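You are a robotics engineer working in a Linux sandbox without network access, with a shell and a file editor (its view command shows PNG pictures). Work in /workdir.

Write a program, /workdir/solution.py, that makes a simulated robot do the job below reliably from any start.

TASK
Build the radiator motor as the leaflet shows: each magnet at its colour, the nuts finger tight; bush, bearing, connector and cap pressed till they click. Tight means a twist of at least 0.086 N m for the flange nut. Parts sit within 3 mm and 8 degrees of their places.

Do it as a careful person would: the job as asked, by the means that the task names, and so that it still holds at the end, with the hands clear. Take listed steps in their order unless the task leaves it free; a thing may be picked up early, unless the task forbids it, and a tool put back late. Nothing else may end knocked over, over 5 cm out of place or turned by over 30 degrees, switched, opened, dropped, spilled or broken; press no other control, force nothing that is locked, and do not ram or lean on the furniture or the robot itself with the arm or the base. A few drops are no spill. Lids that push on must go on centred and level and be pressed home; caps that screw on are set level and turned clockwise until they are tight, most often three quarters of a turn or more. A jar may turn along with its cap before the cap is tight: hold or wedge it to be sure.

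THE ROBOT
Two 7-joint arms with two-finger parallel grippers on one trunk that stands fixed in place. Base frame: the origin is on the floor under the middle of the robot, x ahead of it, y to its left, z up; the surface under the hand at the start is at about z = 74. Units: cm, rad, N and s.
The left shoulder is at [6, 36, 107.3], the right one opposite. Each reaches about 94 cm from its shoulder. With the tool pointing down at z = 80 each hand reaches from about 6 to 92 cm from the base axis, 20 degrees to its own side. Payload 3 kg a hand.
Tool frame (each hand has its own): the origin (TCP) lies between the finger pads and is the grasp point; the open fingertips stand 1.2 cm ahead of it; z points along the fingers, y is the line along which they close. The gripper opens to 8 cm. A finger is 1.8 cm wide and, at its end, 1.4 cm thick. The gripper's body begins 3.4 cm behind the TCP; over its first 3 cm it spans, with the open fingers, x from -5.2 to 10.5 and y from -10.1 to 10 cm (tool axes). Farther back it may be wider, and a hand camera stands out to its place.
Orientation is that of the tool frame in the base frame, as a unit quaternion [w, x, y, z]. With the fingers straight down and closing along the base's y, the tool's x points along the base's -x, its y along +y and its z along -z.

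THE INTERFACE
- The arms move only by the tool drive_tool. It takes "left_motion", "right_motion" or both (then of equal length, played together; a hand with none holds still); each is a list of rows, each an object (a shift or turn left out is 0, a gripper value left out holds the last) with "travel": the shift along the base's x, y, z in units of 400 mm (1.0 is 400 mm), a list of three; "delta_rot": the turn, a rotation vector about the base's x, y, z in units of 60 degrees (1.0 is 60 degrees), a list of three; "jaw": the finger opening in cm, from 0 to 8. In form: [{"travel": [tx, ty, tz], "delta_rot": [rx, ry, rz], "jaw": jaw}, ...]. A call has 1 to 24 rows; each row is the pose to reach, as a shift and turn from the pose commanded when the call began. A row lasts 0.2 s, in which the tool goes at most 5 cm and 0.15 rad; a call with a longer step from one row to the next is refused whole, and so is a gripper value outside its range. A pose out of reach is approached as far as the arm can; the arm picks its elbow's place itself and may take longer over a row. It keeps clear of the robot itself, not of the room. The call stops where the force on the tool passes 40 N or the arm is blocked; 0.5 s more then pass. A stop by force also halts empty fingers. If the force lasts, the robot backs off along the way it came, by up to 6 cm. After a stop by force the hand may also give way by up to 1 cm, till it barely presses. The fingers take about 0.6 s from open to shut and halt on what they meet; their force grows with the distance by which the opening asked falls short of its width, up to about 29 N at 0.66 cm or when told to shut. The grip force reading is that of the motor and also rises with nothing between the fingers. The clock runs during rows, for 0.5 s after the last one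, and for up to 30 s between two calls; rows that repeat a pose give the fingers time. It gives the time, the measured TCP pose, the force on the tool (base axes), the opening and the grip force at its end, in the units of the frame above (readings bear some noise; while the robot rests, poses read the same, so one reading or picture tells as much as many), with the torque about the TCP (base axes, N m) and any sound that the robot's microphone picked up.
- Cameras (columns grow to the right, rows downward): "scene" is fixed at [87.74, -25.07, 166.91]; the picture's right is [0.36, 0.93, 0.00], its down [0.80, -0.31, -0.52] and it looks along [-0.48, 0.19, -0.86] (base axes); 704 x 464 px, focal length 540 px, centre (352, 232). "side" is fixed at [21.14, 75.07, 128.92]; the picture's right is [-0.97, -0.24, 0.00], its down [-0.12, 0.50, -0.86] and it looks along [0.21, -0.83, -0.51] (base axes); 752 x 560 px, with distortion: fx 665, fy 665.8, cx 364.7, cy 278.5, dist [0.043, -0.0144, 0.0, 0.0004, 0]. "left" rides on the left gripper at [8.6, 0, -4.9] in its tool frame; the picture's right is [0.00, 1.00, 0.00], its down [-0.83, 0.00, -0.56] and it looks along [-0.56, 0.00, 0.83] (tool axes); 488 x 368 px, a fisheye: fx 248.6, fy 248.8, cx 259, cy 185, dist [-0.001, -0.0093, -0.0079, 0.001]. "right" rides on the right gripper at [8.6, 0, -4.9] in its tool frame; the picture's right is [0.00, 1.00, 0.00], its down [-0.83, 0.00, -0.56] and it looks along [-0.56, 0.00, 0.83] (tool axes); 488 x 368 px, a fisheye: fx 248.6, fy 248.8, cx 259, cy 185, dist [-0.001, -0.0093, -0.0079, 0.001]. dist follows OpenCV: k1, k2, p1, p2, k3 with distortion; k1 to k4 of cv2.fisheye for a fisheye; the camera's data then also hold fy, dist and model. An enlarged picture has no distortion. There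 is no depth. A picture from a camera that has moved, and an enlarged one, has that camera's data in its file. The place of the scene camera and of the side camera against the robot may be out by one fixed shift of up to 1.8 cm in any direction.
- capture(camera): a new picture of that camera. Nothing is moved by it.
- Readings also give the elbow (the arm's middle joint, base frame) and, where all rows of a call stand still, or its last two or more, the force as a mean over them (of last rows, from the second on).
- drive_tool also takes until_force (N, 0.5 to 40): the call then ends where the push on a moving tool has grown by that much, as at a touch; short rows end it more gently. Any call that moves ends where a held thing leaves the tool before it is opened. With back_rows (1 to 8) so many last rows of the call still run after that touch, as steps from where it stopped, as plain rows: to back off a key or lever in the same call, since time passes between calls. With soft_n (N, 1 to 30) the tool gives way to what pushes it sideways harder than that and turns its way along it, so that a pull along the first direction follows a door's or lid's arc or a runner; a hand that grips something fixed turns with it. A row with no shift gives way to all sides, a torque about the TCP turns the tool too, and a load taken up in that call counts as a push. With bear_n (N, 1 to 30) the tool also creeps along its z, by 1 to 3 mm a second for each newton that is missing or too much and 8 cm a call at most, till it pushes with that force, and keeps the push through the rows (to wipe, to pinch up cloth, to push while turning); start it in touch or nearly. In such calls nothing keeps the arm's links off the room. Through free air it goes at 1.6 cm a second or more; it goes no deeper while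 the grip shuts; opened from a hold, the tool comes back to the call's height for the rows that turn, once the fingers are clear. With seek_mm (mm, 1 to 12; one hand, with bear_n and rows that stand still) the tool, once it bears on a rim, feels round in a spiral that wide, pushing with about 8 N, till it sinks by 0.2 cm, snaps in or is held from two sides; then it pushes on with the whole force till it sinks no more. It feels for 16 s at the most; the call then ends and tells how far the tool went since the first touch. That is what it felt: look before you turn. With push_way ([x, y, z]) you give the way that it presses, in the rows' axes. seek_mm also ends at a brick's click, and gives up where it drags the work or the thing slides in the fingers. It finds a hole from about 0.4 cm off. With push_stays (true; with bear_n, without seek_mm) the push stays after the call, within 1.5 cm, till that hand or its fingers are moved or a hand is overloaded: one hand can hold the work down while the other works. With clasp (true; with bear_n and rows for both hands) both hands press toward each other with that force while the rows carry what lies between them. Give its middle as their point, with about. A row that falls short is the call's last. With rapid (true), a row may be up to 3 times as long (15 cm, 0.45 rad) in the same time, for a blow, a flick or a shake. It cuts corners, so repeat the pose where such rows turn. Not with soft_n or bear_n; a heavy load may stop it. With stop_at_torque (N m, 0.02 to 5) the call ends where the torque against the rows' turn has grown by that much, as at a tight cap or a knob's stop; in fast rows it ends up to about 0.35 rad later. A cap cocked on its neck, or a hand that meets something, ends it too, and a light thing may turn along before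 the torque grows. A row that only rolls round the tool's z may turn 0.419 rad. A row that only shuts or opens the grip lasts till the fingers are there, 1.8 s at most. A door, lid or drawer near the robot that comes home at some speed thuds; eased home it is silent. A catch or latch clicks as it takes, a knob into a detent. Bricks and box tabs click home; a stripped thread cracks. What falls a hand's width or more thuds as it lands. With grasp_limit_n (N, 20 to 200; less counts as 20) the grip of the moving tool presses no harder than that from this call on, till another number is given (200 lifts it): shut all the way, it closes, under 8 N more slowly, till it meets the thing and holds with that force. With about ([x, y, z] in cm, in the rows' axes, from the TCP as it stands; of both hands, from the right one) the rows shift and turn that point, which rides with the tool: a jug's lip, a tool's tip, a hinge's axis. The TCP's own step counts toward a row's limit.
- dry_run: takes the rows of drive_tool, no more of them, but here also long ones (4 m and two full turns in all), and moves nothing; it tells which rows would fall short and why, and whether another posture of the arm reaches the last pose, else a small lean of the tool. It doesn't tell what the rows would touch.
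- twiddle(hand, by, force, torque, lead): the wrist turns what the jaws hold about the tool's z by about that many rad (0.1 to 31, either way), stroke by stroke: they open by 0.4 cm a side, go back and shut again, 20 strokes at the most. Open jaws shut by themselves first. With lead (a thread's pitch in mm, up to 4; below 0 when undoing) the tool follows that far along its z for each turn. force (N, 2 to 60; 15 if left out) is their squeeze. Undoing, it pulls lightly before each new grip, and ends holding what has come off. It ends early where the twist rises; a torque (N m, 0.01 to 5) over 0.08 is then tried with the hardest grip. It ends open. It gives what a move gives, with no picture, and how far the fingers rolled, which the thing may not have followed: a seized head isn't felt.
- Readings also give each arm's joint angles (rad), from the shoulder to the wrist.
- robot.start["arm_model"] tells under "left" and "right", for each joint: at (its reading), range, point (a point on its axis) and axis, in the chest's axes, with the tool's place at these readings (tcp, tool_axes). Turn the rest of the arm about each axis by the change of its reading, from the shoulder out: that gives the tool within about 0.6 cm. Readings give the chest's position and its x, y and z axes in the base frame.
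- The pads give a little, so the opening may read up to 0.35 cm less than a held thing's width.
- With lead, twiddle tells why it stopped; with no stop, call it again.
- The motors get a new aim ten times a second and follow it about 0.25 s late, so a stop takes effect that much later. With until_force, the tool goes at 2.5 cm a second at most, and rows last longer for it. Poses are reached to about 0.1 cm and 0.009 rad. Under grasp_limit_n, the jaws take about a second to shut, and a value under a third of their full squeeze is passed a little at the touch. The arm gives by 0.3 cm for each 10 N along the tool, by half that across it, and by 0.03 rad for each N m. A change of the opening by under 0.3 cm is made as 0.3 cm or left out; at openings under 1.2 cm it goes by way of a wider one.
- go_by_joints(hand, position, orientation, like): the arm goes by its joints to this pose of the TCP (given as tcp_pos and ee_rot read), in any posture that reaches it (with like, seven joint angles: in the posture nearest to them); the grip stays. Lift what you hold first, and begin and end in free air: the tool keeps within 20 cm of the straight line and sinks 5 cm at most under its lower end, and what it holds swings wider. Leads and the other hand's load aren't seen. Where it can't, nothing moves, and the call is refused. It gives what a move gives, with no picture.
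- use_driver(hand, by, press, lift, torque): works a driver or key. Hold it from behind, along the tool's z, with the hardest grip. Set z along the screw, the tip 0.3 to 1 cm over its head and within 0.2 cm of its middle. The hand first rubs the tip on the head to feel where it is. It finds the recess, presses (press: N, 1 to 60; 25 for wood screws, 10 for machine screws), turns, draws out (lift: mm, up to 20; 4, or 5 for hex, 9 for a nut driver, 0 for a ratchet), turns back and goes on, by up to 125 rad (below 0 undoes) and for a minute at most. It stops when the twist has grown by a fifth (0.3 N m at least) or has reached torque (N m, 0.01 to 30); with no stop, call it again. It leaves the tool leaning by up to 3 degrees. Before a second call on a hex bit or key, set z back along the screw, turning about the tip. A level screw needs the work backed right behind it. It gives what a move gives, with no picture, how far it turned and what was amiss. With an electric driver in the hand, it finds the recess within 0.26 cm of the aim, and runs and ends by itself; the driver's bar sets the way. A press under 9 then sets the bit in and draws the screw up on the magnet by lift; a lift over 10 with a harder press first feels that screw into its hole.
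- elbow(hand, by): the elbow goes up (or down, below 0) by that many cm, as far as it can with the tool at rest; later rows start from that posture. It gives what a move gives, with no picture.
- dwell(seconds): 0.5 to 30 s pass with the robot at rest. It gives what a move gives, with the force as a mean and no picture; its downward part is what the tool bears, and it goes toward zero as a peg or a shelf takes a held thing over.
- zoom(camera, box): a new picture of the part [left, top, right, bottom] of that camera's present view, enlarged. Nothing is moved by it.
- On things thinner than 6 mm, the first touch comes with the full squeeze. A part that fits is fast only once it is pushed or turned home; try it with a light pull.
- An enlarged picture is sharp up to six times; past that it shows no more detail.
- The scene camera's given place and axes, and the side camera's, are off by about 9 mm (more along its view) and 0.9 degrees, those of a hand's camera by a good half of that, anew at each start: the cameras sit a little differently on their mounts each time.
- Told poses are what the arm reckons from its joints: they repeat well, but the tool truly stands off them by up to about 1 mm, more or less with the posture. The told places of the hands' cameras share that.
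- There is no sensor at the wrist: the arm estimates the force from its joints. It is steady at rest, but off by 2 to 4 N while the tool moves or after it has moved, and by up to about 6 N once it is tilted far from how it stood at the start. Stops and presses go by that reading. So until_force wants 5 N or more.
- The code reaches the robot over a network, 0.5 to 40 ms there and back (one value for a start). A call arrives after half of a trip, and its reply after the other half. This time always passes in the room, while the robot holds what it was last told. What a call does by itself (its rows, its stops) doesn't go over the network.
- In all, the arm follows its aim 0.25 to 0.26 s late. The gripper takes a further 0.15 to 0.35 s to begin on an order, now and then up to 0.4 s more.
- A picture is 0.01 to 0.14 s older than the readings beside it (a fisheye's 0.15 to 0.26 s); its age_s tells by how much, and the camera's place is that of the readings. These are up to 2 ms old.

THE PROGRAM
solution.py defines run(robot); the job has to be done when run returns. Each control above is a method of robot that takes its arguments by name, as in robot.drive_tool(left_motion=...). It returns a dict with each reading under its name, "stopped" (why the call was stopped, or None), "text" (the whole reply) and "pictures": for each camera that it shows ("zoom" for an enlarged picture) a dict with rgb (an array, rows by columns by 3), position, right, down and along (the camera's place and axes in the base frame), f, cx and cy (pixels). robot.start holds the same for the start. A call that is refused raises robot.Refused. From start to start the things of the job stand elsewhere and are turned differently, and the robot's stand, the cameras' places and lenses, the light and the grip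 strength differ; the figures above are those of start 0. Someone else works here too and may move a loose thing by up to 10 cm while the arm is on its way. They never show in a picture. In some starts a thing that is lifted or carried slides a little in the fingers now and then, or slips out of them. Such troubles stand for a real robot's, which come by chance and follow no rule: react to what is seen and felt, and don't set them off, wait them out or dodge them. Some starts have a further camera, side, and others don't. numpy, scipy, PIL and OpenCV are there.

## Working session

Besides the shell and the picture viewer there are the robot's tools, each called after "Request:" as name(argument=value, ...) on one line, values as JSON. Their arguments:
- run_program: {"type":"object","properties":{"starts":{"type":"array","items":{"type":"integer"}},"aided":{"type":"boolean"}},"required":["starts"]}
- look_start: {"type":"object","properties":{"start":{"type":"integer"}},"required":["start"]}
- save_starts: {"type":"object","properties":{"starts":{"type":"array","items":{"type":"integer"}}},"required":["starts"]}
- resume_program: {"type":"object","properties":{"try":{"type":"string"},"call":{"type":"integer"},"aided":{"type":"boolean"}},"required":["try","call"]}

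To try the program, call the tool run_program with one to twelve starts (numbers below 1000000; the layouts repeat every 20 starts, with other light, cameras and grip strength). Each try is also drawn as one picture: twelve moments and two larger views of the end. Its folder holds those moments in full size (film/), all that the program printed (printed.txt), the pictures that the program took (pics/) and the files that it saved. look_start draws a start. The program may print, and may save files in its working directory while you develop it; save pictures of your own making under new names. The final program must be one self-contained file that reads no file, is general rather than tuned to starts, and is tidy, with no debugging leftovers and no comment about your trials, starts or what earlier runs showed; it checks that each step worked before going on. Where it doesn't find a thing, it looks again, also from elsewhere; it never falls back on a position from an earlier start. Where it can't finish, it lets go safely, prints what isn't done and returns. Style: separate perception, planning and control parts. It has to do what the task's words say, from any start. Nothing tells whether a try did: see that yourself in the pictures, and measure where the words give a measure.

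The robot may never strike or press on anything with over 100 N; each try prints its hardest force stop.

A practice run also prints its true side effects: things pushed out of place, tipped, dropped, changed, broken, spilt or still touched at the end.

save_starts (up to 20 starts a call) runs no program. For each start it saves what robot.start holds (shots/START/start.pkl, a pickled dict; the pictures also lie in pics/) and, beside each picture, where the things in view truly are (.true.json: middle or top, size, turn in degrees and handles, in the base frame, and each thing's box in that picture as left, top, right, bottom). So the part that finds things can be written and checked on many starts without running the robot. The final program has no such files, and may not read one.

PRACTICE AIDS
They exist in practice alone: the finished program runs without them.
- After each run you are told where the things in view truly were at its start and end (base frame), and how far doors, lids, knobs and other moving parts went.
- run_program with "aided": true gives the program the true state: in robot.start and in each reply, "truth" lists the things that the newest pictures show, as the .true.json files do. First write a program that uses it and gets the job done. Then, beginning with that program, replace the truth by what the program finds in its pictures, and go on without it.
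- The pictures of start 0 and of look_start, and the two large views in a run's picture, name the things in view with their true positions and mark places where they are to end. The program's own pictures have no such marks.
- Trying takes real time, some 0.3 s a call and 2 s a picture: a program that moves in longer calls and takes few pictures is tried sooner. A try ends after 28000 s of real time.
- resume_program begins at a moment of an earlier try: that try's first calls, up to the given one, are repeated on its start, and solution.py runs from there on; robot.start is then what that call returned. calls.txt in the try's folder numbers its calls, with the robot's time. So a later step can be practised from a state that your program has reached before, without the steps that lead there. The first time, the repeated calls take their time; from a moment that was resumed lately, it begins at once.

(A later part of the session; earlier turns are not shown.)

```bash
cd /workdir && sed -n 1,375p src/e_find.py
```

```text
# =============================================================================
# Perception: the housing, the cameras' mounts and the leaflet
# =============================================================================

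def pixel_grid(view, step):
    columns, rows = (np.arange(0, size - step + 1, step) + (step - 1) / 2 for size in view.size)
    return np.stack(np.meshgrid(columns, rows), -1)


def find_housing(view, level):
    """The housing's rough pose in an overview: the dark round thing whose edges fit best."""
    shape, grey = SHAPES["housing"], cv2.resize(view.rgb.mean(2), None, fx=0.5, fy=0.5, interpolation=cv2.INTER_AREA)
    places = view.on_level(pixel_grid(view, 2), level + 2)
    size = int(4 * view.scale(places[len(places) // 2, len(places) // 2]))
    darkness = 1 - cv2.blur(grey, (size, size)) / cv2.blur(grey, (int(2.5 * size),) * 2)
    darkness[(np.abs(places[..., 0] - 50) > 14) | (np.abs(places[..., 1]) > 22)] = 0
    fits = []
    for _, cell in peaks(darkness, size, 0.1)[:3]:
        guesses = [pose((*places[cell][:2], level), turn(a * DEG * Z)) for a in range(-12, 13, 3)]
        fits.append(best_fit([view], shape, guesses, 2.5, grain=0.1, shift=(1, 1, 0), twist=(0, 0, 0.05), slack=0.25))
    found = max(fits, key=lambda found: found.match, default=None)
    return found.pose if found and found.match > 0.35 else None


def peaks(values, spacing, least):
    """(value, cell) of the local maxima above least, highest first."""
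    tops = (values == ndimage.maximum_filter(values, max(int(spacing), 3))) & (values > least)
    labels, count = ndimage.label(tops, np.ones((3, 3)))
    return ranked((values[cell], cell) for cell in ndimage.maximum_position(values, labels, range(1, count + 1)))


def calibrate(views, rough, height_doubt=3.0):
    """The camera's true mount, the housing's pose and the worst match, from views of it from several sides."""
    shape = SHAPES["housing"]
    marks = np.array([p + z * Z for p in STUDS for z in (0, STUD_TOP)])
    seen = []
    for view in views:
        sight = unit(rough[:3, 3] - view.eye)
        guesses = [shifted(rough @ spin(a * DEG), d * sight) for a in (-2.5, 0, 2.5) for d in np.arange(-2.8, 2.9, 0.7)]
        found = best_fit([view], shape, guesses, 2.5, twist=(0.02, 0.02, 0.05), slack=0.25)
        if found.match > 0.45:
            seen.append((view, view.project(apply(found.pose, marks))))
    spread = np.r_[1, 1, 1, 0.02, 0.02, 0.02, 3, 3, height_doubt, 0.003, 0.003, 0.1]

    def mounted(x):
        return nudged(MOUNT, x[:6])

    def place(x, k=None):
        return nudged(rough, x[6:12] if k is None else x[6:12] + x[12 + 6 * k:18 + 6 * k])

    def misfit(x):
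        gaps = [view.pixels(apply(inverse(view.tool @ mounted(x)) @ place(x), marks)) - pixels
                for view, pixels in seen]
        return np.r_[np.ravel(gaps), x / spread]

    x = least_squares(misfit, np.zeros(12), loss="soft_l1", x_scale=spread).x
    play = np.tile([0.04] * 3 + [0.0012] * 3, len(views))
    x = align(views, shape, place, np.r_[x, 0 * play], np.r_[spread, play], 0.1, mounted=mounted)
    for view in views:
        view.set_mount(mounted(x))
    return mounted(x), place(x), min(edge_match(edge_hits(view, shape, place(x, k))) for k, view in enumerate(views))


def red_marks(views, housing):
    """The angles of the two marks on the housing's rim that are red, not blue."""
    def warmth(angle):
        spots = apply(housing, [4.96 * bearing(angle + d) + RIM * Z for d in np.linspace(-0.18, 0.18, 7)])
        colours = np.concatenate([view.colours(spots) for view in views]) + 8
        return np.log(colours[:, 0] / colours[:, 2]).mean()

    return sorted(QUARTERS, key=warmth)[2:]


def find_leaflet(views, housing):
    guesses = [housing @ pose((17, 0, -MAT_HEIGHT / 2), turn(a * DEG * Z)) for a in np.arange(-15, 16, 1.5)]
    return best_fit(views, LEAFLET, guesses, 7, grain=0.2, tries=5, shift=(1, 1, 0), twist=(0, 0, 0.05), slack=0.5,
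                    play=0.1)


# =============================================================================
# Perception: loose parts
# =============================================================================

# A tint is (log of red over blue, log of green over their mean); light and shade change it little.
MAT_TINT, TABLE_TINT, TINT_NOISE = vec(0.26, 0.042), vec(0.465, 0.062), vec(0.04, 0.013)

# Large, middling and small parts: the score from which one counts as seen, and for each part its colours,
# of which the first leads to it, and the least area (cm2) that this one covers.
LOOKS = (
    (0.28, {"armature": (("copper", "grey"), 9), "plate": (("beige",), 4), "shield": (("brass", "grey"), 14)}),
    (0.35, {"red magnet": (("red",), 1.6), "blue magnet": (("blue",), 1.4), "connector": (("yellow", "brass"), 1.0),
            "cap": (("grey",), 2.6), "stand": (("wood",), 3.5)}),
    (0.38, {"bearing": (("red", "grey"), 0.2), "bush": (("brass", "grey"), 0.4), "brush": (("grey", "copper"), 0.4),
            "nut": (("grey",), 0.2), "spacer": (("grey",), 0.2)}),
)
COLOURS = {name: colours for _, looks in LOOKS for name, (colours, _) in looks.items()}
LARGE, SMALL = LOOKS[0][1], LOOKS[-1][1]
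FULL = {"plate": 0.3}  # the share of such a part that stands out from the mat even in a glare
ON_SIDE, ON_END, OVER = turn(np.pi / 2 * X), turn(np.pi / 2 * Y), turn(np.pi * X)
LEVEL = np.eye(3)
# The ways in which a part can rest: its attitude, the turn after which it looks the same, and the step to try.
RESTS = {
    "bush": [(LEVEL, 1, 1), (ON_SIDE, 180, 15)],
    "spacer": [(LEVEL, 1, 1), (ON_SIDE, 180, 15)],
    "bearing": [(LEVEL, 1, 1), (ON_SIDE, 180, 15)],
    "stand": [(LEVEL, 1, 1)],
    "cap": [(LEVEL, 1, 1), (OVER, 1, 1), (ON_SIDE, 360, 15)],
    "nut": [(LEVEL, 60, 15), (OVER, 60, 15),
            *((turn(97 * DEG * X) @ turn(a * DEG * Z), 360, 15) for a in (0, 15, 30, 45))],
    "brush": [(LEVEL, 180, 12), (OVER, 180, 12), (ON_SIDE, 360, 12), (ON_END, 360, 15)],
    "connector": [(ON_END, 180, 5), (ON_SIDE, 180, 5), (LEVEL, 180, 6), (OVER, 180, 6)],
    "magnet": [(LEVEL, 360, 8), (ON_END, 180, 9), (ON_END.T, 180, 9)],
    "armature": [(LEVEL, 1, 1), (turn(22 * DEG * X), 360, 20)],
    "plate": [(LEVEL, 360, 5)],
    "shield": [(LEVEL, 360, 4)],
}


def landed(shape, T, bench, eye):
    """T moved along the line of sight until the shape rests on the mat or the table."""
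    for _ in range(2):
        points = apply(T, shape.points)
        sight = apply(T, shape.middle) - eye
        on_mat = bench.mat_depth(points) > 0.08
        T = shifted(T, sight / sight[2] * (bench.housing[2, 3] - MAT_HEIGHT * ~on_mat - points[:, 2]).max())
    return T


def resting_poses(kind, spot, bench, eye):
    """Lists of poses at a spot, one list for each way of resting, with how far their tilt is in doubt."""
    shape = SHAPES[kind]
    depth = bench.mat_depth(spot)
    outward = -unit([bench.mat_depth(spot + e) - bench.mat_depth(spot - e) for e in (0.1 * X, 0.1 * Y, 0 * Z)])
    on_edge = -shape.radius - 0.4 < depth < 0.9
    slopes = [(0,)] + ([(4, 8) if shape.radius > 4 else (13, 26, 39, 50)] if on_edge else [])
    for (R, period, step), tilts in itertools.product(RESTS[kind], slopes):
        attitudes = [turn(tilt * DEG * np.cross(Z, outward)) @ turn(a * DEG * Z) @ R
                     for tilt in tilts for a in range(0, period, step)]
        poses = [landed(shape, pose(spot - A @ shape.middle, A), bench, eye) for A in attitudes]
        yield poses, 0.15 if tilts[0] else 0.0 if R is LEVEL else 0.06


def brush_evidence(view, T):
    """What a view says for or against a brush's copper dot being where pose T has it."""
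    spots = apply(T, [(0, 0, 1.1), (0.6, 0, 1.04), (-0.6, 0, 1.04)])
    if unit(view.eye - spots[0]) @ T[:3, 2] < 0.3:
        return 0
    red, _, blue = np.log(view.colours(spots) + 8).T
    warmer, brighter = (values[0] - values[1:].max() for values in (red - blue, red))
    return 60 * np.clip(max(warmer - 0.25, brighter - 0.35) / 0.2, -1, 1)


def connector_evidence(view, T):
    """What a view says against a connector at pose T: corners that are not yellow, and a seam at the other end."""
    corners = list(itertools.product((-0.55, 0.55), (-0.85, 0.85), (0.15, 2.45)))
    gold = np.log(view.colours(apply(T, corners)) + 8) @ (-0.6, 1, -0.4)
    sight = unit(apply(inverse(T), view.eye) - 1.3 * Z)
    k = np.abs(sight[:2]).argmax()
    line = (0.69, 0.985, 0) * (np.sign(sight[k]) * (X, Y)[k] + np.linspace(-0.8, 0.8, 25)[:, None] * (Y, X)[k])

    def groove(height):
        shades = [view.colours(apply(T, line + z * Z)).mean() + 1 for z in height + np.linspace(-0.3, 0.3, 31)]
        return (ndimage.grey_closing(shades, 11) / shades).max() - 0.995

    wrong_end = np.clip(np.log2(groove(0.6) / groove(2.0)), 0, 1) if abs(sight[k]) > 0.4 else 0
    return -100 * wrong_end - 30 * (gold < 0.08).sum()


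MARKINGS = {"brush": brush_evidence, "connector": connector_evidence}  # what tells which way up a block is


def locate(views, kind, spot, reach, bench, others=(), known=None):
    """The fit of a part near a spot that the views give most evidence for.

    The first view leads the search; a pose already known is kept unless another is clearly better.
    """
    shape, view = SHAPES[kind], views[0]
    grain = max(0.05, 0.015 * shape.radius)
    for _ in range(2):
        starts = ranked((score, T, doubt) for poses, doubt in resting_poses(kind, spot, bench, view.eye)
                        for score, T in search(view, shape, poses, reach, others, grain)[:6 if shape.radius > 6 else 2])
        spot, before = apply(starts[0][1], shape.middle) if starts else spot, spot
        if flat_distance(spot, before) * shape.radius < 0.15 * np.linalg.norm(spot - view.eye):
            break  # near enough to the first spot for the perspective to have been right
    starts = [(0, landed(shape, T, bench, view.eye), doubt)
              for score, T, doubt in starts[:8] if score > 0.6 * starts[0][0]]
    if kind in MARKINGS:
        starts += [(0, overturned(shape, T), doubt) for _, T, doubt in starts[:2]]
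    if known is not None:
        starts.append((0.1, known, 0.0 if known[2, 2] > 0.99995 else 0.1))
    fits = []
    for favour, T, doubt in starts:
        found = fit(views, shape, T, (1, 1, 0.05 + doubt), (doubt, doubt, 0.3), 3 * grain, others)
        marking = sum(MARKINGS[kind](v, found.pose) for v in views) if kind in MARKINGS else 0
        fits.append((found.evidence + abs(found.evidence) * (favour - 0.5 * doubt) + marking, found))
    return ranked(fits)[0][1] if fits else None


def blurred(image, sigma):
    """A wide Gaussian blur, done on a smaller copy."""
    factor = min(1.0, 2 / sigma)
    small = cv2.resize(image, None, fx=factor, fy=factor, interpolation=cv2.INTER_AREA)
    small = cv2.GaussianBlur(small, (0, 0), sigma * factor, borderType=cv2.BORDER_CONSTANT)
    return cv2.resize(small, image.shape[1::-1])


def disc(radius):
    return cv2.getStructuringElement(cv2.MORPH_ELLIPSE, (2 * int(round(radius)) + 1,) * 2)


def grown(mask, radius):
    """The mask made wider by so many cells, or narrower if that is negative."""
    return (cv2.dilate if radius > 0 else cv2.erode)(mask.astype(np.uint8), disc(abs(radius))) > 0


class Scan:
    """A view, at half its resolution, split into bare ground and what stands out from it."""

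    def __init__(self, view, bench):
        self.view, self.bench = view, bench
        self.rays = view.ray(pixel_grid(view, 2))
        drop = np.minimum(self.rays[..., 2:], -0.05)
        top, self.places = (view.eye + self.rays * (bench.housing[2, 3] - depth - view.eye[2]) / drop
                            for depth in (0, MAT_HEIGHT))
        self.scale = view.scale(top[len(top) // 2, len(top) // 2]) / 2
        self.spread = (self.scale * (top - view.eye) @ view.camera[:3, 2] * 2 / view.f) ** 2
        x, y, _ = np.moveaxis(bench.local(self.places), -1, 0)
        self.open = (x > TABLE_FRONT + 0.3) & (x < 45) & (y > TABLE_RIGHT + 0.6) & (y < 70) & (self.rays[..., 2] < -0.3)
        self.hide(bench.fixtures()[:-1] + [(fingers(view.opening), view.tool), (PALM, view.tool)], 0.35)
        small = cv2.resize(view.rgb, self.open.shape[::-1], interpolation=cv2.INTER_AREA)
        red, green, blue = np.moveaxis(np.log(cv2.GaussianBlur(small, (0, 0), max(0.6, 0.03 * self.scale)) + 8), -1, 0)
        self.tint = np.stack([red - blue, green - (red + blue) / 2], -1)
        oddness = self.balance(np.maximum(bench.mat_depth(top), bench.mat_depth(self.places)))
        self.odd = grown(grown(oddness > 3, -0.09 * self.scale), 0.09 * self.scale)
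        warm, green = np.moveaxis(self.tint, -1, 0)
        x, y, _ = np.moveaxis(bench.local(top), -1, 0)
        label = (x > LABEL_X[0] - 0.25) & (x < LABEL_X[1] + 0.25) & (np.abs(y) < LABEL_HALF + 0.3)
        paper = label & (warm > 0.06) & (warm < 0.3)
        self.open &= ~grown(grown(paper, 0.25 * self.scale), -0.2 * self.scale)
        gold = green - 0.1 * warm - 0.017
        self.colours = {
            "grey": (warm < 0.2) & (warm > -0.4) & (np.abs(green) < 0.1) & (oddness > 2), "blue": warm < -0.35,
            "red": (green < -0.1) & (warm > 0.25), "copper": (warm > 0.6) & (np.abs(green + 0.03) < 0.12),
            "beige": (gold > 0.017) & (oddness > 2), "brass": gold > 0.045, "yellow": gold > 0.1,
            "wood": (warm > 0.36) & (np.abs(gold) < 0.035) & (oddness > 2.5)}

    def balance(self, mat_depth):
        """Takes the light's colour out of the tints; returns how unlike the ground each cell is."""
        step = TABLE_TINT - MAT_TINT
        for sigma, tolerance in ((50, 3), (50, 2), (4, 2), (2.5, 1.5), (0, 0)):
            share = np.clip((self.tint - MAT_TINT)[..., 0] / step[0], mat_depth < -0.3, mat_depth < 0.4)
            rest = self.tint - MAT_TINT - share[..., None] * step
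            oddness = np.linalg.norm(rest / TINT_NOISE, axis=-1)
            if sigma:
                weight = self.open * np.exp(-0.5 * (oddness / tolerance) ** 2)
                sums = blurred(np.dstack([weight, weight[..., None] * rest]), min(sigma * self.scale, 200))
                self.tint = self.tint - sums[..., 1:] / (sums[..., :1] + 0.02)
        return oddness

    def silhouette(self, shape, T):
        mask = np.zeros(self.rays.shape[:2], bool)
        middle = apply(T, shape.middle) - self.view.eye
        distance = np.linalg.norm(middle)
        near = self.rays @ middle > np.sqrt(max(distance ** 2 - shape.radius ** 2, 0))
        if near.any():
            back = inverse(T)
            far = self.view.eye + (distance + shape.radius) * self.rays[near]
            mask[near] = shape.hides(apply(back, far), apply(back, self.view.eye))
        return mask

    def hide(self, bodies, margin):
        for shape, T in bodies:
            mask = self.silhouette(shape, T)
            if mask.any():
                self.open &= ~ndimage.binary_fill_holes(grown(mask, margin * self.scale))

    def cover(self, thing):
        """The share of a thing that is in plain view, and how well its colours fill that and nothing around it."""
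        inside = self.silhouette(thing.shape, thing.pose)
        coloured = np.any([self.colours[colour] for colour in COLOURS[thing.name]], axis=0) & self.open
        around = grown(inside, 0.45 * self.scale) & ~grown(inside, 0.2 * self.scale)
        shown = (inside & self.open).sum()
        framed = self.view.within(self.view.project(apply(thing.pose, thing.shape.points))).mean()
        fill = (inside & coloured).sum() / (shown + 2 * (around & coloured).sum() + 1)
        return framed ** 6 * shown / (inside.sum() + 1), min(fill / FULL.get(thing.name, 1), 1)

    def rate(self, name, found):
        """The thing at a fitted pose, scored by its edges and colours."""
        thing = Thing(name, found.pose, views=[self.view])
        share, fill = self.cover(thing)
        thing.score = found.match * fill * min(share / 0.45, 1)
        return thing

    def seeds(self, name, least, zone):
        """Places within the zone where there is enough of a part's leading colour."""
        shape = SHAPES[name.split()[-1]]
        sigma = 0.7 * shape.radius
        cells = self.colours[COLOURS[name][0]] & self.open
        area = blurred(cells * self.spread, sigma * self.scale) * 2 * np.pi * sigma ** 2
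        for _, cell in peaks(area, 2 * sigma * self.scale, least):
            if zone[cell]:
                height = self.bench.level(self.places[cell]) + shape.middle[2]
                yield self.view.eye + self.rays[cell] * (height - self.view.eye[2]) / self.rays[cell][2]

    def refutes(self, thing):
        """Whether the view shows that a thing is no longer in its place."""
        share, fill = self.cover(thing)
        if share > 0.5 and thing.name in LARGE:
            others = self.bench.near(thing.middle, 10, thing)
            found = fit([self.view], thing.shape, thing.pose, (0.3, 0.3, 0.1), (0.02, 0.02, 0.05), 0.3, others)
            return found.match < 0.33
        return share > 0.5 and fill < 0.25

    def missing(self, things):
        """Those of the known things that are gone; the others are taken out of the picture."""
        gone = []
        for thing in sorted(things, key=lambda thing: np.linalg.norm(thing.middle - self.view.eye)):
            if self.refutes(thing):
                gone.append(thing)
            else:
                self.hide([(thing.shape, thing.pose)], 0.4)
        return gone

    def recognise(self, zone, sizes=LOOKS):
        """The parts that lie in a zone of the picture. Of rival names, one that is still lacking is preferred."""
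        things = []
        for sure, looks in sizes:
            tried, rivals = collections.defaultdict(list), []
            while True:
                others = [(thing.shape, thing.pose) for thing in things] + [(SHAPES["housing"], self.bench.housing)]
                for name, (_, least) in looks.items():
                    kind = name.split()[-1]
                    reach = 0.5 + 0.35 * SHAPES[kind].radius
                    for spot in itertools.islice(self.seeds(name, least, zone), 5 if self.bench.unbuilt(name) else 0):
                        if all(flat_distance(spot, other) > reach / 2 for other in tried[name]):
                            tried[name].append(spot)
                            found = locate([self.view], kind, spot, reach, self.bench, others)
                            rivals += [(name, found)] if found else []
                rated = ranked((self.rate(*rival).score, rival) for rival in rivals)
                note_rivals([self.rate(*rival) for rival in rivals])
                rivals = [rival for score, rival in rated if score > sure / 2]
                known = collections.Counter(thing.name for thing in self.bench.loose + things)
                likely = ranked((score * (1 if known[name] < self.bench.unbuilt(name) else 0.8), k)
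                                for k, (score, (name, _)) in enumerate(rated) if score >= sure)
                if not likely:
                    break
                things.append(self.rate(*rivals.pop(likely[0][1])))
                self.hide([(things[-1].shape, things[-1].pose)], 0.25)
        return things

    def blobs(self):
        """(place, reach) of the patches that nothing known accounts for, largest first."""
        odd = grown(self.odd & self.open, 0.5 * self.scale)
        labels, count = ndimage.label(odd)
        found = []
        for k in range(1, count + 1):
            cells = (labels == k) & self.odd & self.open
            if cells.sum() > 0.45 * self.scale ** 2:
                places = self.view.on_level(2 * np.argwhere(cells)[:, ::-1] + 0.5, self.bench.housing[2, 3])
                middle = (places.min(0) + places.max(0)) / 2
                found.append((cells.sum(), middle, np.linalg.norm(places - middle, axis=1).max()))
        return [blob[1:] for blob in ranked(found)]

    def zone(self, place, reach):
        """The cells that see the mat's level within reach of a place."""
        drop = (place[2] - self.view.eye[2]) / np.minimum(self.rays[..., 2:], -0.05)
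        return np.linalg.norm(self.view.eye + self.rays * drop - place, axis=-1) < reach


# =============================================================================
# Perception: parts in the hand and in the motor
# =============================================================================
```

```bash
cd /workdir && export OMP_NUM_THREADS=1 && (nohup nice -n 15 python3 t30.py 3000 900 > /tmp/mc1.txt 2>&1 &)
```

```text
(no output)
```

Request:
run_program(starts=[131,133,134,135,137,138])

```text
start 131: the program ran to its end; ended at 2073 s after 1047 calls; force stops 0; side effects: none; picture: runs/025_start131/film.png
truly, at the start (base frame, cm): red field magnet middle [26.9, 31.4, 75.4], turned 104.0 degrees; blue field magnet middle [35.6, 27.5, 76.3], turned -90.0 degrees; red field magnet middle [28.5, 9.8, 76.0], turned 83.0 degrees; blue field magnet middle [28.3, 19.6, 75.1], turned 134.0 degrees; rewound armature middle [54.6, -20.3, 78.4], turned -107.0 degrees; brush plate middle [49.5, 18.5, 75.7], turned -90.0 degrees; carbon brush middle [26.1, 3.6, 74.5], turned 33.0 degrees; carbon brush middle [26.6, -21.7, 74.5], turned 19.0 degrees; carbon brush middle [26.5, -10.6, 74.5], turned 122.0 degrees; carbon brush middle [74.5, -24.4, 74.5], turned -83.0 degrees; nylon spacer middle [32.1, -26.6, 75.2], turned 21.0 degrees; motor end shield middle [50.4, 32.3, 75.7], turned -90.0 degrees; bronze bush middle [31.8, -33.1, 75.0], turned -92.0 degrees; shaft bearing middle [32.6, -17.8, 75.3], turned 117.0 degrees; flange nut middle [34.1, -13.0, 75.3], turned -90.0 degrees; flange nut middle [39.0, -18.1, 75.3], turned -126.0 degrees
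truly, at the end (base frame, cm): red field magnet middle [47.1, -1.1, 77.5], turned -90.0 degrees; blue field magnet middle [43.1, 3.0, 77.5], turned 180.0 degrees; red field magnet middle [47.1, 7.0, 77.5], turned 90.0 degrees; blue field magnet middle [51.2, 3.0, 77.5], turned 0.0 degrees; rewound armature middle [47.1, 3.0, 78.8], turned -77.0 degrees; brush plate middle [46.0, 3.0, 80.1], turned -90.0 degrees; carbon brush middle [47.1, 0.4, 80.1], turned 90.0 degrees; carbon brush middle [44.6, 3.0, 80.1], turned 180.0 degrees; carbon brush middle [47.1, 5.5, 80.1], turned 89.0 degrees; carbon brush middle [49.6, 3.0, 80.1], turned -180.0 degrees; nylon spacer middle [47.1, 3.0, 81.0], turned 81.0 degrees; motor end shield middle [47.0, 3.0, 81.7], turned -90.0 degrees; bronze bush middle [47.1, 3.0, 75.8], turned 9.0 degrees; shaft bearing middle [47.1, 3.0, 81.8], turned 135.0 degrees; flange nut middle [51.0, 7.6, 81.6], turned -69.0 degrees; flange nut middle [42.5, -0.9, 81.6], turned -123.0 degrees
The bush has to be taken again: the right arm was stopped: stopped in row 8 (right hand): the held thing left the tool; the commanded pose is now the measured one.
The blue magnet has to be taken again: the left arm was stopped: stopped in row 16 (left hand): the held thing left the tool; the commanded pose is now the measured one.
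The plate did not go in: the left arm was stopped: stopped in row 5 (left hand): the held thing left the tool; the commanded pose is now the measured one.

start 133: the program ran to its end; ended at 1563 s after 805 calls; force stops 0; side effects: none; picture: runs/025_start133/film.png
truly, at the start (base frame, cm): red field magnet middle [45.4, 31.6, 76.3], turned 115.0 degrees; blue field magnet middle [40.6, 22.5, 76.3], turned -90.0 degrees; red field magnet middle [38.1, 3.8, 76.3], turned 78.0 degrees; blue field magnet middle [32.5, 21.2, 75.4], turned 158.0 degrees; rewound armature middle [60.9, -14.8, 78.3], turned -27.0 degrees; brush plate middle [56.4, 12.1, 75.7], turned 93.0 degrees; carbon brush middle [31.6, 0.3, 74.5], turned -147.0 degrees; carbon brush middle [38.7, -28.2, 75.4], turned 123.0 degrees; carbon brush middle [31.8, -15.6, 74.5], turned 71.0 degrees; carbon brush middle [64.9, -39.1, 74.5], turned 17.0 degrees; nylon spacer middle [31.6, -22.3, 74.3], turned -92.0 degrees; motor end shield middle [62.7, 28.2, 75.7], turned 160.0 degrees; bronze bush middle [42.6, -26.9, 75.4], turned -85.0 degrees; shaft bearing middle [58.3, -44.6, 74.4], turned 60.0 degrees; flange nut middle [39.1, -18.0, 75.3], turned -90.0 degrees; flange nut middle [42.4, -22.3, 75.3], turned -114.0 degrees
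truly, at the end (base frame, cm): red field magnet middle [52.0, -6.0, 77.5], turned -90.0 degrees; blue field magnet middle [48.1, -2.0, 77.5], turned -180.0 degrees; red field magnet middle [52.1, 2.1, 77.5], turned 90.0 degrees; blue field magnet middle [56.1, -2.0, 77.5], turned 0.0 degrees; rewound armature middle [52.1, -2.0, 78.8], turned 6.0 degrees; brush plate middle [51.0, -2.0, 80.1], turned -90.0 degrees; carbon brush middle [52.1, -4.5, 80.1], turned -90.0 degrees; carbon brush middle [54.6, -1.9, 80.1], turned 0.0 degrees; carbon brush middle [52.0, 0.6, 80.1], turned 90.0 degrees; carbon brush middle [49.5, -1.9, 80.1], turned 0.0 degrees; nylon spacer middle [52.1, -2.0, 81.0], turned -61.0 degrees; motor end shield middle [51.9, -2.0, 81.7], turned -90.0 degrees; bronze bush middle [52.1, -2.0, 75.8], turned -53.0 degrees; shaft bearing middle [52.1, -2.0, 81.8], turned 105.0 degrees; flange nut middle [55.9, -6.6, 81.6], turned -94.0 degrees; flange nut middle [47.5, 1.9, 81.6], turned -62.0 degrees
The brush does not sit right yet.
The brush does not sit right yet.
The nut has to be taken again: there is no free way for the right hand.
Stopped, as no nut was found. Not fitted: 1 x nut, 1 x cap, 1 x connector.
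The hand could not be taken all the way back: there is no free way for the right hand.

start 134: the program ran to its end; ended at 1792 s after 861 calls; force stops 0; side effects: none; picture: runs/025_start134/film.png
truly, at the start (base frame, cm): red field magnet middle [47.0, 34.6, 76.3], turned -96.0 degrees; blue field magnet middle [40.6, 27.5, 76.3], turned -90.0 degrees; red field magnet middle [40.0, 17.4, 76.3], turned -116.0 degrees; blue field magnet middle [31.7, 15.8, 75.4], turned 157.0 degrees; rewound armature middle [48.9, -12.4, 78.4], turned 68.0 degrees; brush plate middle [54.5, 18.5, 75.7], turned -90.0 degrees; carbon brush middle [31.0, 1.4, 74.5], turned -178.0 degrees; carbon brush middle [44.8, -41.6, 74.5], turned -7.0 degrees; carbon brush middle [67.5, -25.0, 74.5], turned -137.0 degrees; carbon brush middle [46.6, -23.7, 75.4], turned -86.0 degrees; nylon spacer middle [43.3, -22.6, 75.2], turned -110.0 degrees; motor end shield middle [60.9, 33.5, 75.7], turned -63.0 degrees; bronze bush middle [48.2, -37.1, 74.5], turned 63.0 degrees; shaft bearing middle [62.4, -19.9, 75.3], turned 173.0 degrees; flange nut middle [39.1, -13.0, 75.3], turned -90.0 degrees; flange nut middle [41.5, -18.8, 75.3], turned 100.0 degrees
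truly, at the end (base frame, cm): red field magnet middle [52.1, 7.1, 77.5], turned 91.0 degrees; blue field magnet middle [56.1, 3.0, 77.5], turned 0.0 degrees; red field magnet middle [52.1, -1.1, 77.5], turned -90.0 degrees; blue field magnet middle [48.1, 3.0, 77.5], turned -179.0 degrees; rewound armature middle [52.1, 3.0, 78.8], turned 79.0 degrees; brush plate middle [51.0, 3.0, 80.1], turned -90.0 degrees; carbon brush middle [52.1, 0.4, 80.1], turned -90.0 degrees; carbon brush middle [49.6, 3.0, 80.1], turned 0.0 degrees; carbon brush middle [54.6, 3.0, 80.1], turned 180.0 degrees; carbon brush middle [52.1, 5.5, 80.1], turned -88.0 degrees; nylon spacer middle [52.1, 3.0, 81.0], turned -96.0 degrees; motor end shield middle [51.9, 3.0, 81.7], turned -90.0 degrees; bronze bush middle [52.1, 3.0, 75.8], turned 107.0 degrees; shaft bearing middle [52.1, 3.0, 81.8], turned -158.0 degrees; flange nut middle [47.5, 6.8, 81.6], turned -73.0 degrees; flange nut middle [56.0, 7.6, 81.6], turned 112.0 degrees
The armature did not go in: the right arm was stopped: stopped in row 5 (right hand): the held thing left the tool; the commanded pose is now the measured one.
The spacer has to be taken again: the spacer is not where it was.
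The shield did not go in: the left arm was stopped: stopped in row 4 (left hand): the held thing left the tool; the commanded pose is now the measured one.
The nut has to be taken again: the right arm was stopped: stopped in row 6 (right hand): the held thing left the tool; the commanded pose is now the measured one.

start 135: the program ran to its end; ended at 1803 s after 843 calls; force stops 0; side effects: none; picture: runs/025_start135/film.png
truly, at the start (base frame, cm): red field magnet middle [41.0, 42.4, 76.3], turned 76.0 degrees; blue field magnet middle [40.6, 32.5, 76.3], turned -90.0 degrees; red field magnet middle [33.5, 17.6, 75.0], turned 18.0 degrees; blue field magnet middle [31.9, 27.1, 75.4], turned 9.0 degrees; rewound armature middle [56.1, -8.0, 78.4], turned -90.0 degrees; brush plate middle [54.5, 23.5, 75.7], turned -90.0 degrees; carbon brush middle [31.9, -7.6, 74.5], turned -133.0 degrees; carbon brush middle [42.3, -17.6, 75.4], turned 75.0 degrees; carbon brush middle [64.0, -6.3, 75.4], turned 10.0 degrees; carbon brush middle [34.4, -26.7, 75.1], turned -1.0 degrees; nylon spacer middle [32.3, 2.8, 74.3], turned 89.0 degrees; motor end shield middle [52.4, 41.3, 75.7], turned -58.0 degrees; bronze bush middle [61.4, -15.7, 75.4], turned 75.0 degrees; shaft bearing middle [46.6, -6.1, 75.3], turned -98.0 degrees; flange nut middle [39.1, -8.0, 75.3], turned -90.0 degrees; flange nut middle [42.9, -12.6, 75.3], turned -62.0 degrees
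truly, at the end (base frame, cm): red field magnet middle [52.2, 12.0, 77.5], turned 90.0 degrees; blue field magnet middle [48.1, 8.0, 77.5], turned 180.0 degrees; red field magnet middle [52.1, 3.9, 77.5], turned -90.0 degrees; blue field magnet middle [56.1, 8.0, 77.5], turned 0.0 degrees; rewound armature middle [52.1, 8.0, 78.8], turned -75.0 degrees; brush plate middle [51.0, 8.0, 80.1], turned -90.0 degrees; carbon brush middle [52.1, 5.5, 80.1], turned -91.0 degrees; carbon brush middle [54.6, 8.0, 80.1], turned 0.0 degrees; carbon brush middle [52.1, 10.6, 80.1], turned 90.0 degrees; carbon brush middle [49.6, 8.0, 80.1], turned 180.0 degrees; nylon spacer middle [52.1, 8.0, 81.0], turned 89.0 degrees; motor end shield middle [51.9, 8.0, 81.7], turned -90.0 degrees; bronze bush middle [52.1, 8.0, 75.8], turned 90.0 degrees; shaft bearing middle [52.1, 8.0, 81.8], turned -81.0 degrees; flange nut middle [56.0, 12.6, 81.6], turned -70.0 degrees; flange nut middle [47.5, 4.1, 81.6], turned -70.0 degrees

start 137: the program ran to its end; ended at 1801 s after 860 calls; force stops 0; side effects: none; picture: runs/025_start137/film.png
truly, at the start (base frame, cm): red field magnet middle [40.8, 32.3, 75.6], turned 108.0 degrees; blue field magnet middle [40.6, 22.5, 76.3], turned -90.0 degrees; red field magnet middle [40.6, 10.5, 76.3], turned -90.0 degrees; blue field magnet middle [37.2, 15.8, 76.3], turned 46.0 degrees; rewound armature middle [60.0, -24.2, 78.4], turned 27.0 degrees; brush plate middle [54.5, 13.5, 75.7], turned -90.0 degrees; carbon brush middle [72.1, -33.5, 74.5], turned 52.0 degrees; carbon brush middle [32.7, -14.0, 74.5], turned -133.0 degrees; carbon brush middle [46.0, -26.7, 75.4], turned -103.0 degrees; carbon brush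 middle [42.2, -23.4, 75.4], turned 54.0 degrees; nylon spacer middle [38.6, -45.1, 74.3], turned 145.0 degrees; motor end shield middle [57.2, 33.3, 75.7], turned -143.0 degrees; bronze bush middle [44.8, -43.5, 74.5], turned -107.0 degrees; shaft bearing middle [39.9, -29.4, 75.3], turned 52.0 degrees; flange nut middle [39.1, -18.0, 75.3], turned -90.0 degrees; flange nut middle [32.2, -17.8, 74.4], turned 124.0 degrees
truly, at the end (base frame, cm): red field magnet middle [52.1, 2.1, 77.5], turned 91.0 degrees; blue field magnet middle [48.1, -2.0, 77.5], turned -179.0 degrees; red field magnet middle [52.1, -6.0, 77.5], turned -90.0 degrees; blue field magnet middle [56.1, -1.9, 77.5], turned 0.0 degrees; rewound armature middle [52.1, -2.0, 78.8], turned 41.0 degrees; brush plate middle [51.0, -2.0, 80.1], turned -90.0 degrees; carbon brush middle [49.6, -1.9, 80.1], turned 0.0 degrees; carbon brush middle [52.1, 0.6, 80.1], turned -90.0 degrees; carbon brush middle [54.6, -2.0, 80.1], turned -179.0 degrees; carbon brush middle [52.1, -4.5, 80.1], turned 90.0 degrees; nylon spacer middle [52.1, -2.0, 81.0], turned -170.0 degrees; motor end shield middle [51.9, -2.0, 81.7], turned -90.0 degrees; bronze bush middle [52.1, -2.0, 75.8], turned -47.0 degrees; shaft bearing middle [52.1, -2.0, 81.8], turned 64.0 degrees; flange nut middle [56.0, -6.6, 81.6], turned -94.0 degrees; flange nut middle [47.5, 1.9, 81.6], turned 118.0 degrees

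start 138: the program ran to its end; ended at 1928 s after 955 calls; force stops 0; side effects: none; picture: runs/025_start138/film.png
truly, at the start (base frame, cm): red field magnet middle [36.7, 33.0, 76.3], turned -141.0 degrees; blue field magnet middle [35.6, 22.5, 76.3], turned -90.0 degrees; red field magnet middle [26.6, 11.2, 75.4], turned 164.0 degrees; blue field magnet middle [33.9, 17.1, 76.3], turned -30.0 degrees; rewound armature middle [62.7, -31.5, 77.5], turned -4.0 degrees; brush plate middle [49.5, 13.5, 75.7], turned -90.0 degrees; carbon brush middle [26.0, -4.5, 74.5], turned -157.0 degrees; carbon brush middle [33.4, -2.5, 75.4], turned -110.0 degrees; carbon brush middle [34.3, -41.7, 74.5], turned 143.0 degrees; carbon brush middle [45.2, -20.1, 75.4], turned 54.0 degrees; nylon spacer middle [48.7, -46.1, 74.3], turned -58.0 degrees; motor end shield middle [55.4, 27.8, 75.7], turned -69.0 degrees; bronze bush middle [30.6, -7.7, 75.4], turned 14.0 degrees; shaft bearing middle [53.2, -38.2, 74.9], turned 168.0 degrees; flange nut middle [34.1, -18.0, 75.3], turned -90.0 degrees; flange nut middle [34.1, -23.0, 75.3], turned -90.0 degrees
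truly, at the end (base frame, cm): red field magnet middle [47.1, 2.0, 77.5], turned 90.0 degrees; blue field magnet middle [43.1, -2.0, 77.5], turned -180.0 degrees; red field magnet middle [47.1, -6.1, 77.5], turned -89.0 degrees; blue field magnet middle [51.1, -2.0, 77.5], turned 0.0 degrees; rewound armature middle [47.1, -2.0, 78.8], turned 42.0 degrees; brush plate middle [46.0, -2.0, 80.1], turned -90.0 degrees; carbon brush middle [47.1, -4.5, 80.1], turned -89.0 degrees; carbon brush middle [49.6, -2.0, 80.1], turned -179.0 degrees; carbon brush middle [44.6, -2.0, 80.1], turned -180.0 degrees; carbon brush middle [47.1, 0.6, 80.1], turned 90.0 degrees; nylon spacer middle [47.1, -2.0, 81.0], turned 2.0 degrees; motor end shield middle [46.9, -2.0, 81.7], turned -90.0 degrees; bronze bush middle [47.1, -2.0, 75.8], turned 30.0 degrees; shaft bearing middle [47.1, -2.0, 81.8], turned 166.0 degrees; flange nut middle [42.5, 1.8, 81.6], turned -74.0 degrees; flange nut middle [51.0, -6.6, 81.6], turned -80.0 degrees
The brush does not sit right yet.
The nut did not go in: the right arm was stopped: stopped in row 8 (right hand): the held thing left the tool; the commanded pose is now the measured one.
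```

```bash
cd /workdir; for d in runs/025_*; do echo == $d $(grep -c Fitted $d/notes.txt); grep -E ">>|blocked|shoved|leap|cpu|CHECK2|pushed|searching" $d/notes.txt | grep -v Fitted | cut -c1-170; done; awk -F'[][ ]' '$2>=770' runs/025_start133/notes.txt | cut -c1-220 | head -70
```

```text
== runs/025_start131 20
[97 v36] >> The bush has to be taken again: the right arm was stopped: stopped in row 8 (right hand): the held thing left the tool; the commanded pose is now the measured
[329 v75] >> The blue magnet has to be taken again: the left arm was stopped: stopped in row 16 (left hand): the held thing left the tool; the commanded pose is now the m
[481 v103] >> The plate did not go in: the left arm was stopped: stopped in row 5 (left hand): the held thing left the tool; the commanded pose is now the measured one.
[1047 v202] cpu 230 t 2073.2 MB 400
== runs/025_start133 17
[483 v113] CHECK2 brush [ 0.12 -0.14  0.23 -9.35 -5.72 -0.31] 0.6
[483 v113] >> The brush does not sit right yet.
[517 v119] CHECK2 brush [ 0.06 -0.1   0.34 -4.31  4.1  -0.79] 0.74
[517 v119] >> The brush does not sit right yet.
[805 v167] >> The nut has to be taken again: there is no free way for the right hand.
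[805 v167] searching nut 3
[805 v167] searching nut 3
[805 v167] searching nut 3
[805 v167] searching nut 3
[805 v167] >> Stopped, as no nut was found. Not fitted: 1 x nut, 1 x cap, 1 x connector.
[805 v167] >> The hand could not be taken all the way back: there is no free way for the right hand.
[805 v167] cpu 170 t 1563.0 MB 398
== runs/025_start134 20
[235 v65] >> The armature did not go in: the right arm was stopped: stopped in row 5 (right hand): the held thing left the tool; the commanded pose is now the measured on
[432 v106] >> The spacer has to be taken again: the spacer is not where it was.
[515 v123] >> The shield did not go in: the left arm was stopped: stopped in row 4 (left hand): the held thing left the tool; the commanded pose is now the measured one.
[702 v150] >> The nut has to be taken again: the right arm was stopped: stopped in row 6 (right hand): the held thing left the tool; the commanded pose is now the measure
[861 v175] cpu 168 t 1791.5 MB 371
== runs/025_start135 20
[843 v174] cpu 185 t 1803.1 MB 398
== runs/025_start137 20
[860 v170] cpu 170 t 1800.6 MB 388
== runs/025_start138 20
[384 v89] CHECK2 brush [-0.29  0.07  0.6   4.82 15.5  -0.25] 0.52
[384 v89] >> The brush does not sit right yet.
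[646 v137] >> The nut did not go in: the right arm was stopped: stopped in row 8 (right hand): the held thing left the tool; the commanded pose is now the measured one.
[955 v184] cpu 185 t 1927.7 MB 386
[771 v163] twiddle 0.13 0.06 [-0.03 -0.05  1.72] ['fingers rolled: 15.708', 'strokes: 6']
[775 v163] twiddle 0.13 0.01 [-0.02 -0.04  1.53] ['fingers rolled: 3.229', 'strokes: 4', 'stopped: the twist at the wrist rose to the torque asked for']
[780 v163] twiddle 0.15 -0.02 [ 0.01 -0.08  1.62] ['fingers rolled: 2.007', 'strokes: 3']
[783 v164] motor [-0.09  0.04  0.07 -0.03 -0.04  1.3 ] 0.5
[783 v164] CHECK nut [ 0.05  0.   -0.   -0.28 -1.41 46.36] 0.67
[783 v164] >> Fitted: nut.
[788 v166] found nut [ 33.4 -29.4  74.5] t178 0.75;
[788 v166] top nut [ 33.43 -29.41  74.99 177.81  23.56   2.92] 178
[790 v166] stand up 1.56 [-0.22 40.   -0.48] [ 40.14 -31.24  76.8 ] [ 90. -32.   0.]
[793 v167] two nut [ 33.44 -29.43  74.92 176.94  23.7    6.31] [ 0.01  0.02  0.07 -1.03  2.06 -0.17] 0.86
[796 v167] at grasp [ 0.02 -0.04 -0.04] [-2.7 -1.9  0.2] [-0.42 37.74 -1.06]
[798 v167] shut 1.38 30.2 [-2.6 -2.2  0.4]
[800 v167] swung right [13.89, -34.7, 139.0] [ 0.48 -0.01 -0.3   2.64  0.1   1.16  0.11] [ 0.3   0.01 -0.3  -0.    0.   -0.   -0.  ] [0.04 0.  ]
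[803 v167] put down [-0.01  0.   -0.  ] [-1.6  0.  -0.1]
[805 v167] no way right [ 40.17 -33.14  79.77] [ 43.8  -28.1   87.58] [27.16 28.    0.  ] [ 1.09  0.41 -1.09  2.71  1.42  0.94 -2.82]
[805 v167] no way right [ 40.17 -33.14  79.77] [ 44.25 -30.21  87.58] [-2.84 28.    0.  ] [ 1.09  0.41 -1.09  2.71  1.42  0.94 -2.82]
[805 v167] no way right [ 40.17 -33.14  79.77] [ 42.35 -26.51  87.58] [57.16 28.    0.  ] [ 1.09  0.41 -1.09  2.71  1.42  0.94 -2.82]
[805 v167] no way right [ 40.17 -33.14  79.77] [ 41.57 -29.25  88.19] [27.16 16.    0.  ] [ 1.09  0.41 -1.09  2.71  1.42  0.94 -2.82]
[805 v167] no way right [ 40.17 -33.14  79.77] [ 46.18 -26.88  86.23] [27.16 42.    0.  ] [ 1.09  0.41 -1.09  2.71  1.42  0.94 -2.82]
[805 v167] no way right [ 40.17 -33.14  79.77] [ 43.6  -28.21  91.57] [27.16 28.    0.  ] [ 1.09  0.41 -1.09  2.71  1.42  0.94 -2.82]
[805 v167] no way right [ 40.17 -33.14  79.77] [ 43.59 -32.26  87.58] [-32.84  28.     0.  ] [ 1.09  0.41 -1.09  2.71  1.42  0.94 -2.82]
[805 v167] no way right [ 40.17 -33.14  79.77] [ 40.3  -25.85  87.58] [87.16 28.    0.  ] [ 1.09  0.41 -1.09  2.71  1.42  0.94 -2.82]
[805 v167] no way right [ 40.17 -33.14  79.77] [ 41.75 -30.09  88.19] [-2.84 16.    0.  ] [ 1.09  0.41 -1.09  2.71  1.42  0.94 -2.82]
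[805 v167] no way right [ 40.17 -33.14  79.77] [ 40.99 -28.61  88.19] [57.16 16.    0.  ] [ 1.09  0.41 -1.09  2.71  1.42  0.94 -2.82]
[805 v167] no way right [ 40.17 -33.14  79.77] [ 46.93 -30.34  86.23] [-2.84 42.    0.  ] [ 1.09  0.41 -1.09  2.71  1.42  0.94 -2.82]
[805 v167] no way right [ 40.17 -33.14  79.77] [ 43.81 -24.25  86.23] [57.16 42.    0.  ] [ 1.09  0.41 -1.09  2.71  1.42  0.94 -2.82]
[805 v167] no way right [ 40.17 -33.14  79.77] [ 40. -38. 104.] [ 0. -0.  0.] [ 1.09  0.41 -1.09  2.71  1.42  0.94 -2.82]
[805 v167] >> The nut has to be taken again: there is no free way for the right hand.
[805 v167] searching nut 3
[805 v167] no way right [ 40.17 -33.14  79.77] [ 40. -38. 104.] [ 0. -0.  0.] [ 1.09  0.41 -1.09  2.71  1.42  0.94 -2.82]
[805 v167] patch left out [59.52 10.23 75.03]
[805 v167] no way right [ 40.17 -33.14  79.77] [ 40. -38. 104.] [ 0. -0.  0.] [ 1.09  0.41 -1.09  2.71  1.42  0.94 -2.82]
[805 v167] patch left out [53.95 15.46 75.03]
[805 v167] no way right [ 40.17 -33.14  79.77] [ 40. -38. 104.] [ 0. -0.  0.] [ 1.09  0.41 -1.09  2.71  1.42  0.94 -2.82]
[805 v167] patch left out [52.16 10.17 75.03]
[805 v167] searching nut 3
[805 v167] no way right [ 40.17 -33.14  79.77] [ 40. -38. 104.] [ 0. -0.  0.] [ 1.09  0.41 -1.09  2.71  1.42  0.94 -2.82]
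[805 v167] patch left out [40.19  5.96 75.03]
[805 v167] no way right [ 40.17 -33.14  79.77] [ 40. -38. 104.] [ 0. -0.  0.] [ 1.09  0.41 -1.09  2.71  1.42  0.94 -2.82]
[805 v167] patch left out [66.19  5.92 75.03]
[805 v167] no way right [ 40.17 -33.14  79.77] [ 40. -38. 104.] [ 0. -0.  0.] [ 1.09  0.41 -1.09  2.71  1.42  0.94 -2.82]
[805 v167] patch left out [66.24 33.92 75.03]
[805 v167] no way right [ 40.17 -33.14  79.77] [ 40. -38. 104.] [ 0. -0.  0.] [ 1.09  0.41 -1.09  2.71  1.42  0.94 -2.82]
[805 v167] patch left out [40.24 33.96 75.03]
[805 v167] no way right [ 40.17 -33.14  79.77] [ 43.26 -18.34  97.61] [28.65 28.    0.  ] [ 1.09  0.41 -1.09  2.71  1.42  0.94 -2.82]
[805 v167] no way right [ 40.17 -33.14  79.77] [ 43.7  -20.12  97.61] [-1.35 28.    0.  ] [ 1.09  0.41 -1.09  2.71  1.42  0.94 -2.82]
[805 v167] no way right [ 40.17 -33.14  79.77] [ 42.   -17.01  97.61] [58.65 28.    0.  ] [ 1.09  0.41 -1.09  2.71  1.42  0.94 -2.82]
[805 v167] no way right [ 40.17 -33.14  79.77] [ 39.07 -20.63  97.85] [28.65 16.    0.  ] [ 1.09  0.41 -1.09  2.71  1.42  0.94 -2.82]
[805 v167] no way right [ 40.17 -33.14  79.77] [ 47.97 -15.77  96.08] [28.65 42.    0.  ] [ 1.09  0.41 -1.09  2.71  1.42  0.94 -2.82]
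[805 v167] no way right [ 40.17 -33.14  79.77] [ 43.06 -18.45 101.61] [28.65 28.    0.  ] [ 1.09  0.41 -1.09  2.71  1.42  0.94 -2.82]
[805 v167] no way right [ 40.17 -33.14  79.77] [ 43.18 -21.88  97.61] [-31.35  28.     0.  ] [ 1.09  0.41 -1.09  2.71  1.42  0.94 -2.82]
[805 v167] no way right [ 40.17 -33.14  79.77] [ 40.24 -16.49  97.61] [88.65 28.    0.  ] [ 1.09  0.41 -1.09  2.71  1.42  0.94 -2.82]
[805 v167] no way right [ 40.17 -33.14  79.77] [ 38.92 -20.01  97.85] [-1.35 16.    0.  ] [ 1.09  0.41 -1.09  2.71  1.42  0.94 -2.82]
[805 v167] no way right [ 40.17 -33.14  79.77] [ 39.51 -21.09  97.85] [58.65 16.    0.  ] [ 1.09  0.41 -1.09  2.71  1.42  0.94 -2.82]
[805 v167] no way right [ 40.17 -33.14  79.77] [ 49.05 -20.25  96.08] [-1.35 42.    0.  ] [ 1.09  0.41 -1.09  2.71  1.42  0.94 -2.82]
[805 v167] no way right [ 40.17 -33.14  79.77] [ 44.79 -12.43  96.08] [58.65 42.    0.  ] [ 1.09  0.41 -1.09  2.71  1.42  0.94 -2.82]
[805 v167] no way right [ 40.17 -33.14  79.77] [ 40. -38. 104.] [ 0. -0.  0.] [ 1.09  0.41 -1.09  2.71  1.42  0.94 -2.82]
[805 v167] patch left out [ 40.15 -20.04  75.03]
[805 v167] no way right [ 40.17 -33.14  79.77] [ 71.   -17.06  97.61] [58.65 28.    0.  ] [ 1.09  0.41 -1.09  2.71  1.42  0.94 -2.82]
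[805 v167] no way right [ 40.17 -33.14  79.77] [ 68.07 -20.67  97.85] [28.65 16.    0.  ] [ 1.09  0.41 -1.09  2.71  1.42  0.94 -2.82]
[805 v167] no way right [ 40.17 -33.14  79.77] [ 72.18 -21.92  97.61] [-31.35  28.     0.  ] [ 1.09  0.41 -1.09  2.71  1.42  0.94 -2.82]
[805 v167] no way right [ 40.17 -33.14  79.77] [ 69.24 -16.54  97.61] [88.65 28.    0.  ] [ 1.09  0.41 -1.09  2.71  1.42  0.94 -2.82]
[805 v167] no way right [ 40.17 -33.14  79.77] [ 67.92 -20.05  97.85] [-1.35 16.    0.  ] [ 1.09  0.41 -1.09  2.71  1.42  0.94 -2.82]
[805 v167] no way right [ 40.17 -33.14  79.77] [ 68.51 -21.13  97.85] [58.65 16.    0.  ] [ 1.09  0.41 -1.09  2.71  1.42  0.94 -2.82]
[805 v167] no way right [ 40.17 -33.14  79.77] [ 63.93 -22.93  97.1 ] [28.65  4.    0.  ] [ 1.09  0.41 -1.09  2.71  1.42  0.94 -2.82]
[805 v167] no way right [ 40.17 -33.14  79.77] [ 70.88 -17.25 101.61] [58.65 28.    0.  ] [ 1.09  0.41 -1.09  2.71  1.42  0.94 -2.82]
[805 v167] no way right [ 40.17 -33.14  79.77] [ 67.15 -21.17 101.71] [28.65 16.    0.  ] [ 1.09  0.41 -1.09  2.71  1.42  0.94 -2.82]
[805 v167] no way right [ 40.17 -33.14  79.77] [ 70.85 -23.19  97.61] [-61.35  28.     0.  ] [ 1.09  0.41 -1.09  2.71  1.42  0.94 -2.82]
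[805 v167] no way right [ 40.17 -33.14  79.77] [ 67.46 -16.97  97.61] [118.65  28.     0.  ] [ 1.09  0.41 -1.09  2.71  1.42  0.94 -2.82]
[805 v167] no way right [ 40.17 -33.14  79.77] [ 68.1  -19.44  97.85] [-31.35  16.     0.  ] [ 1.09  0.41 -1.09  2.71  1.42  0.94 -2.82]
```

```bash
cd /workdir && grep -v "^no way\|^stand up\|^leap\|^shoved" /tmp/mc1.txt | wc -l; grep TROUBLE /tmp/mc1.txt; pgrep -af t30
```

```text
900
3123 nut [ 85.1 -28.9  74.6] tilt 97 depth -21.0 ['shove', 'shove', 'shove', 'shove'] TROUBLE there is no room for the fingers 6
3215 spacer [ 27.8 -53.8  74.9] tilt 90 depth -21.3 ['shove', 'shove', 'shove', 'shove', 'shove', 'shove'] TROUBLE there is no room for the fingers 4
3297 spacer [ 33.6 -54.4  74.9] tilt 90 depth -21.9 ['shove', 'shove', 'shove', 'shove', 'shove', 'shove', 'shove', 'shove'] TROUBLE endless 6
3344 brush [33.8 -4.2 74.6] tilt 0 depth -1.3 ['shove', 'shove', 'shove', 'shove', 'shove', 'shove', 'shove', 'shove'] TROUBLE endless 28
3435 red magnet [76.6 38.1 75.5] tilt 0 depth -12.4 ['shove', 'shove'] TROUBLE there is no room for the fingers 3
3508 brush [56.9 -2.6 75.4] tilt 90 depth 2.3 ['shove'] TROUBLE there is no room for the fingers 12
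```

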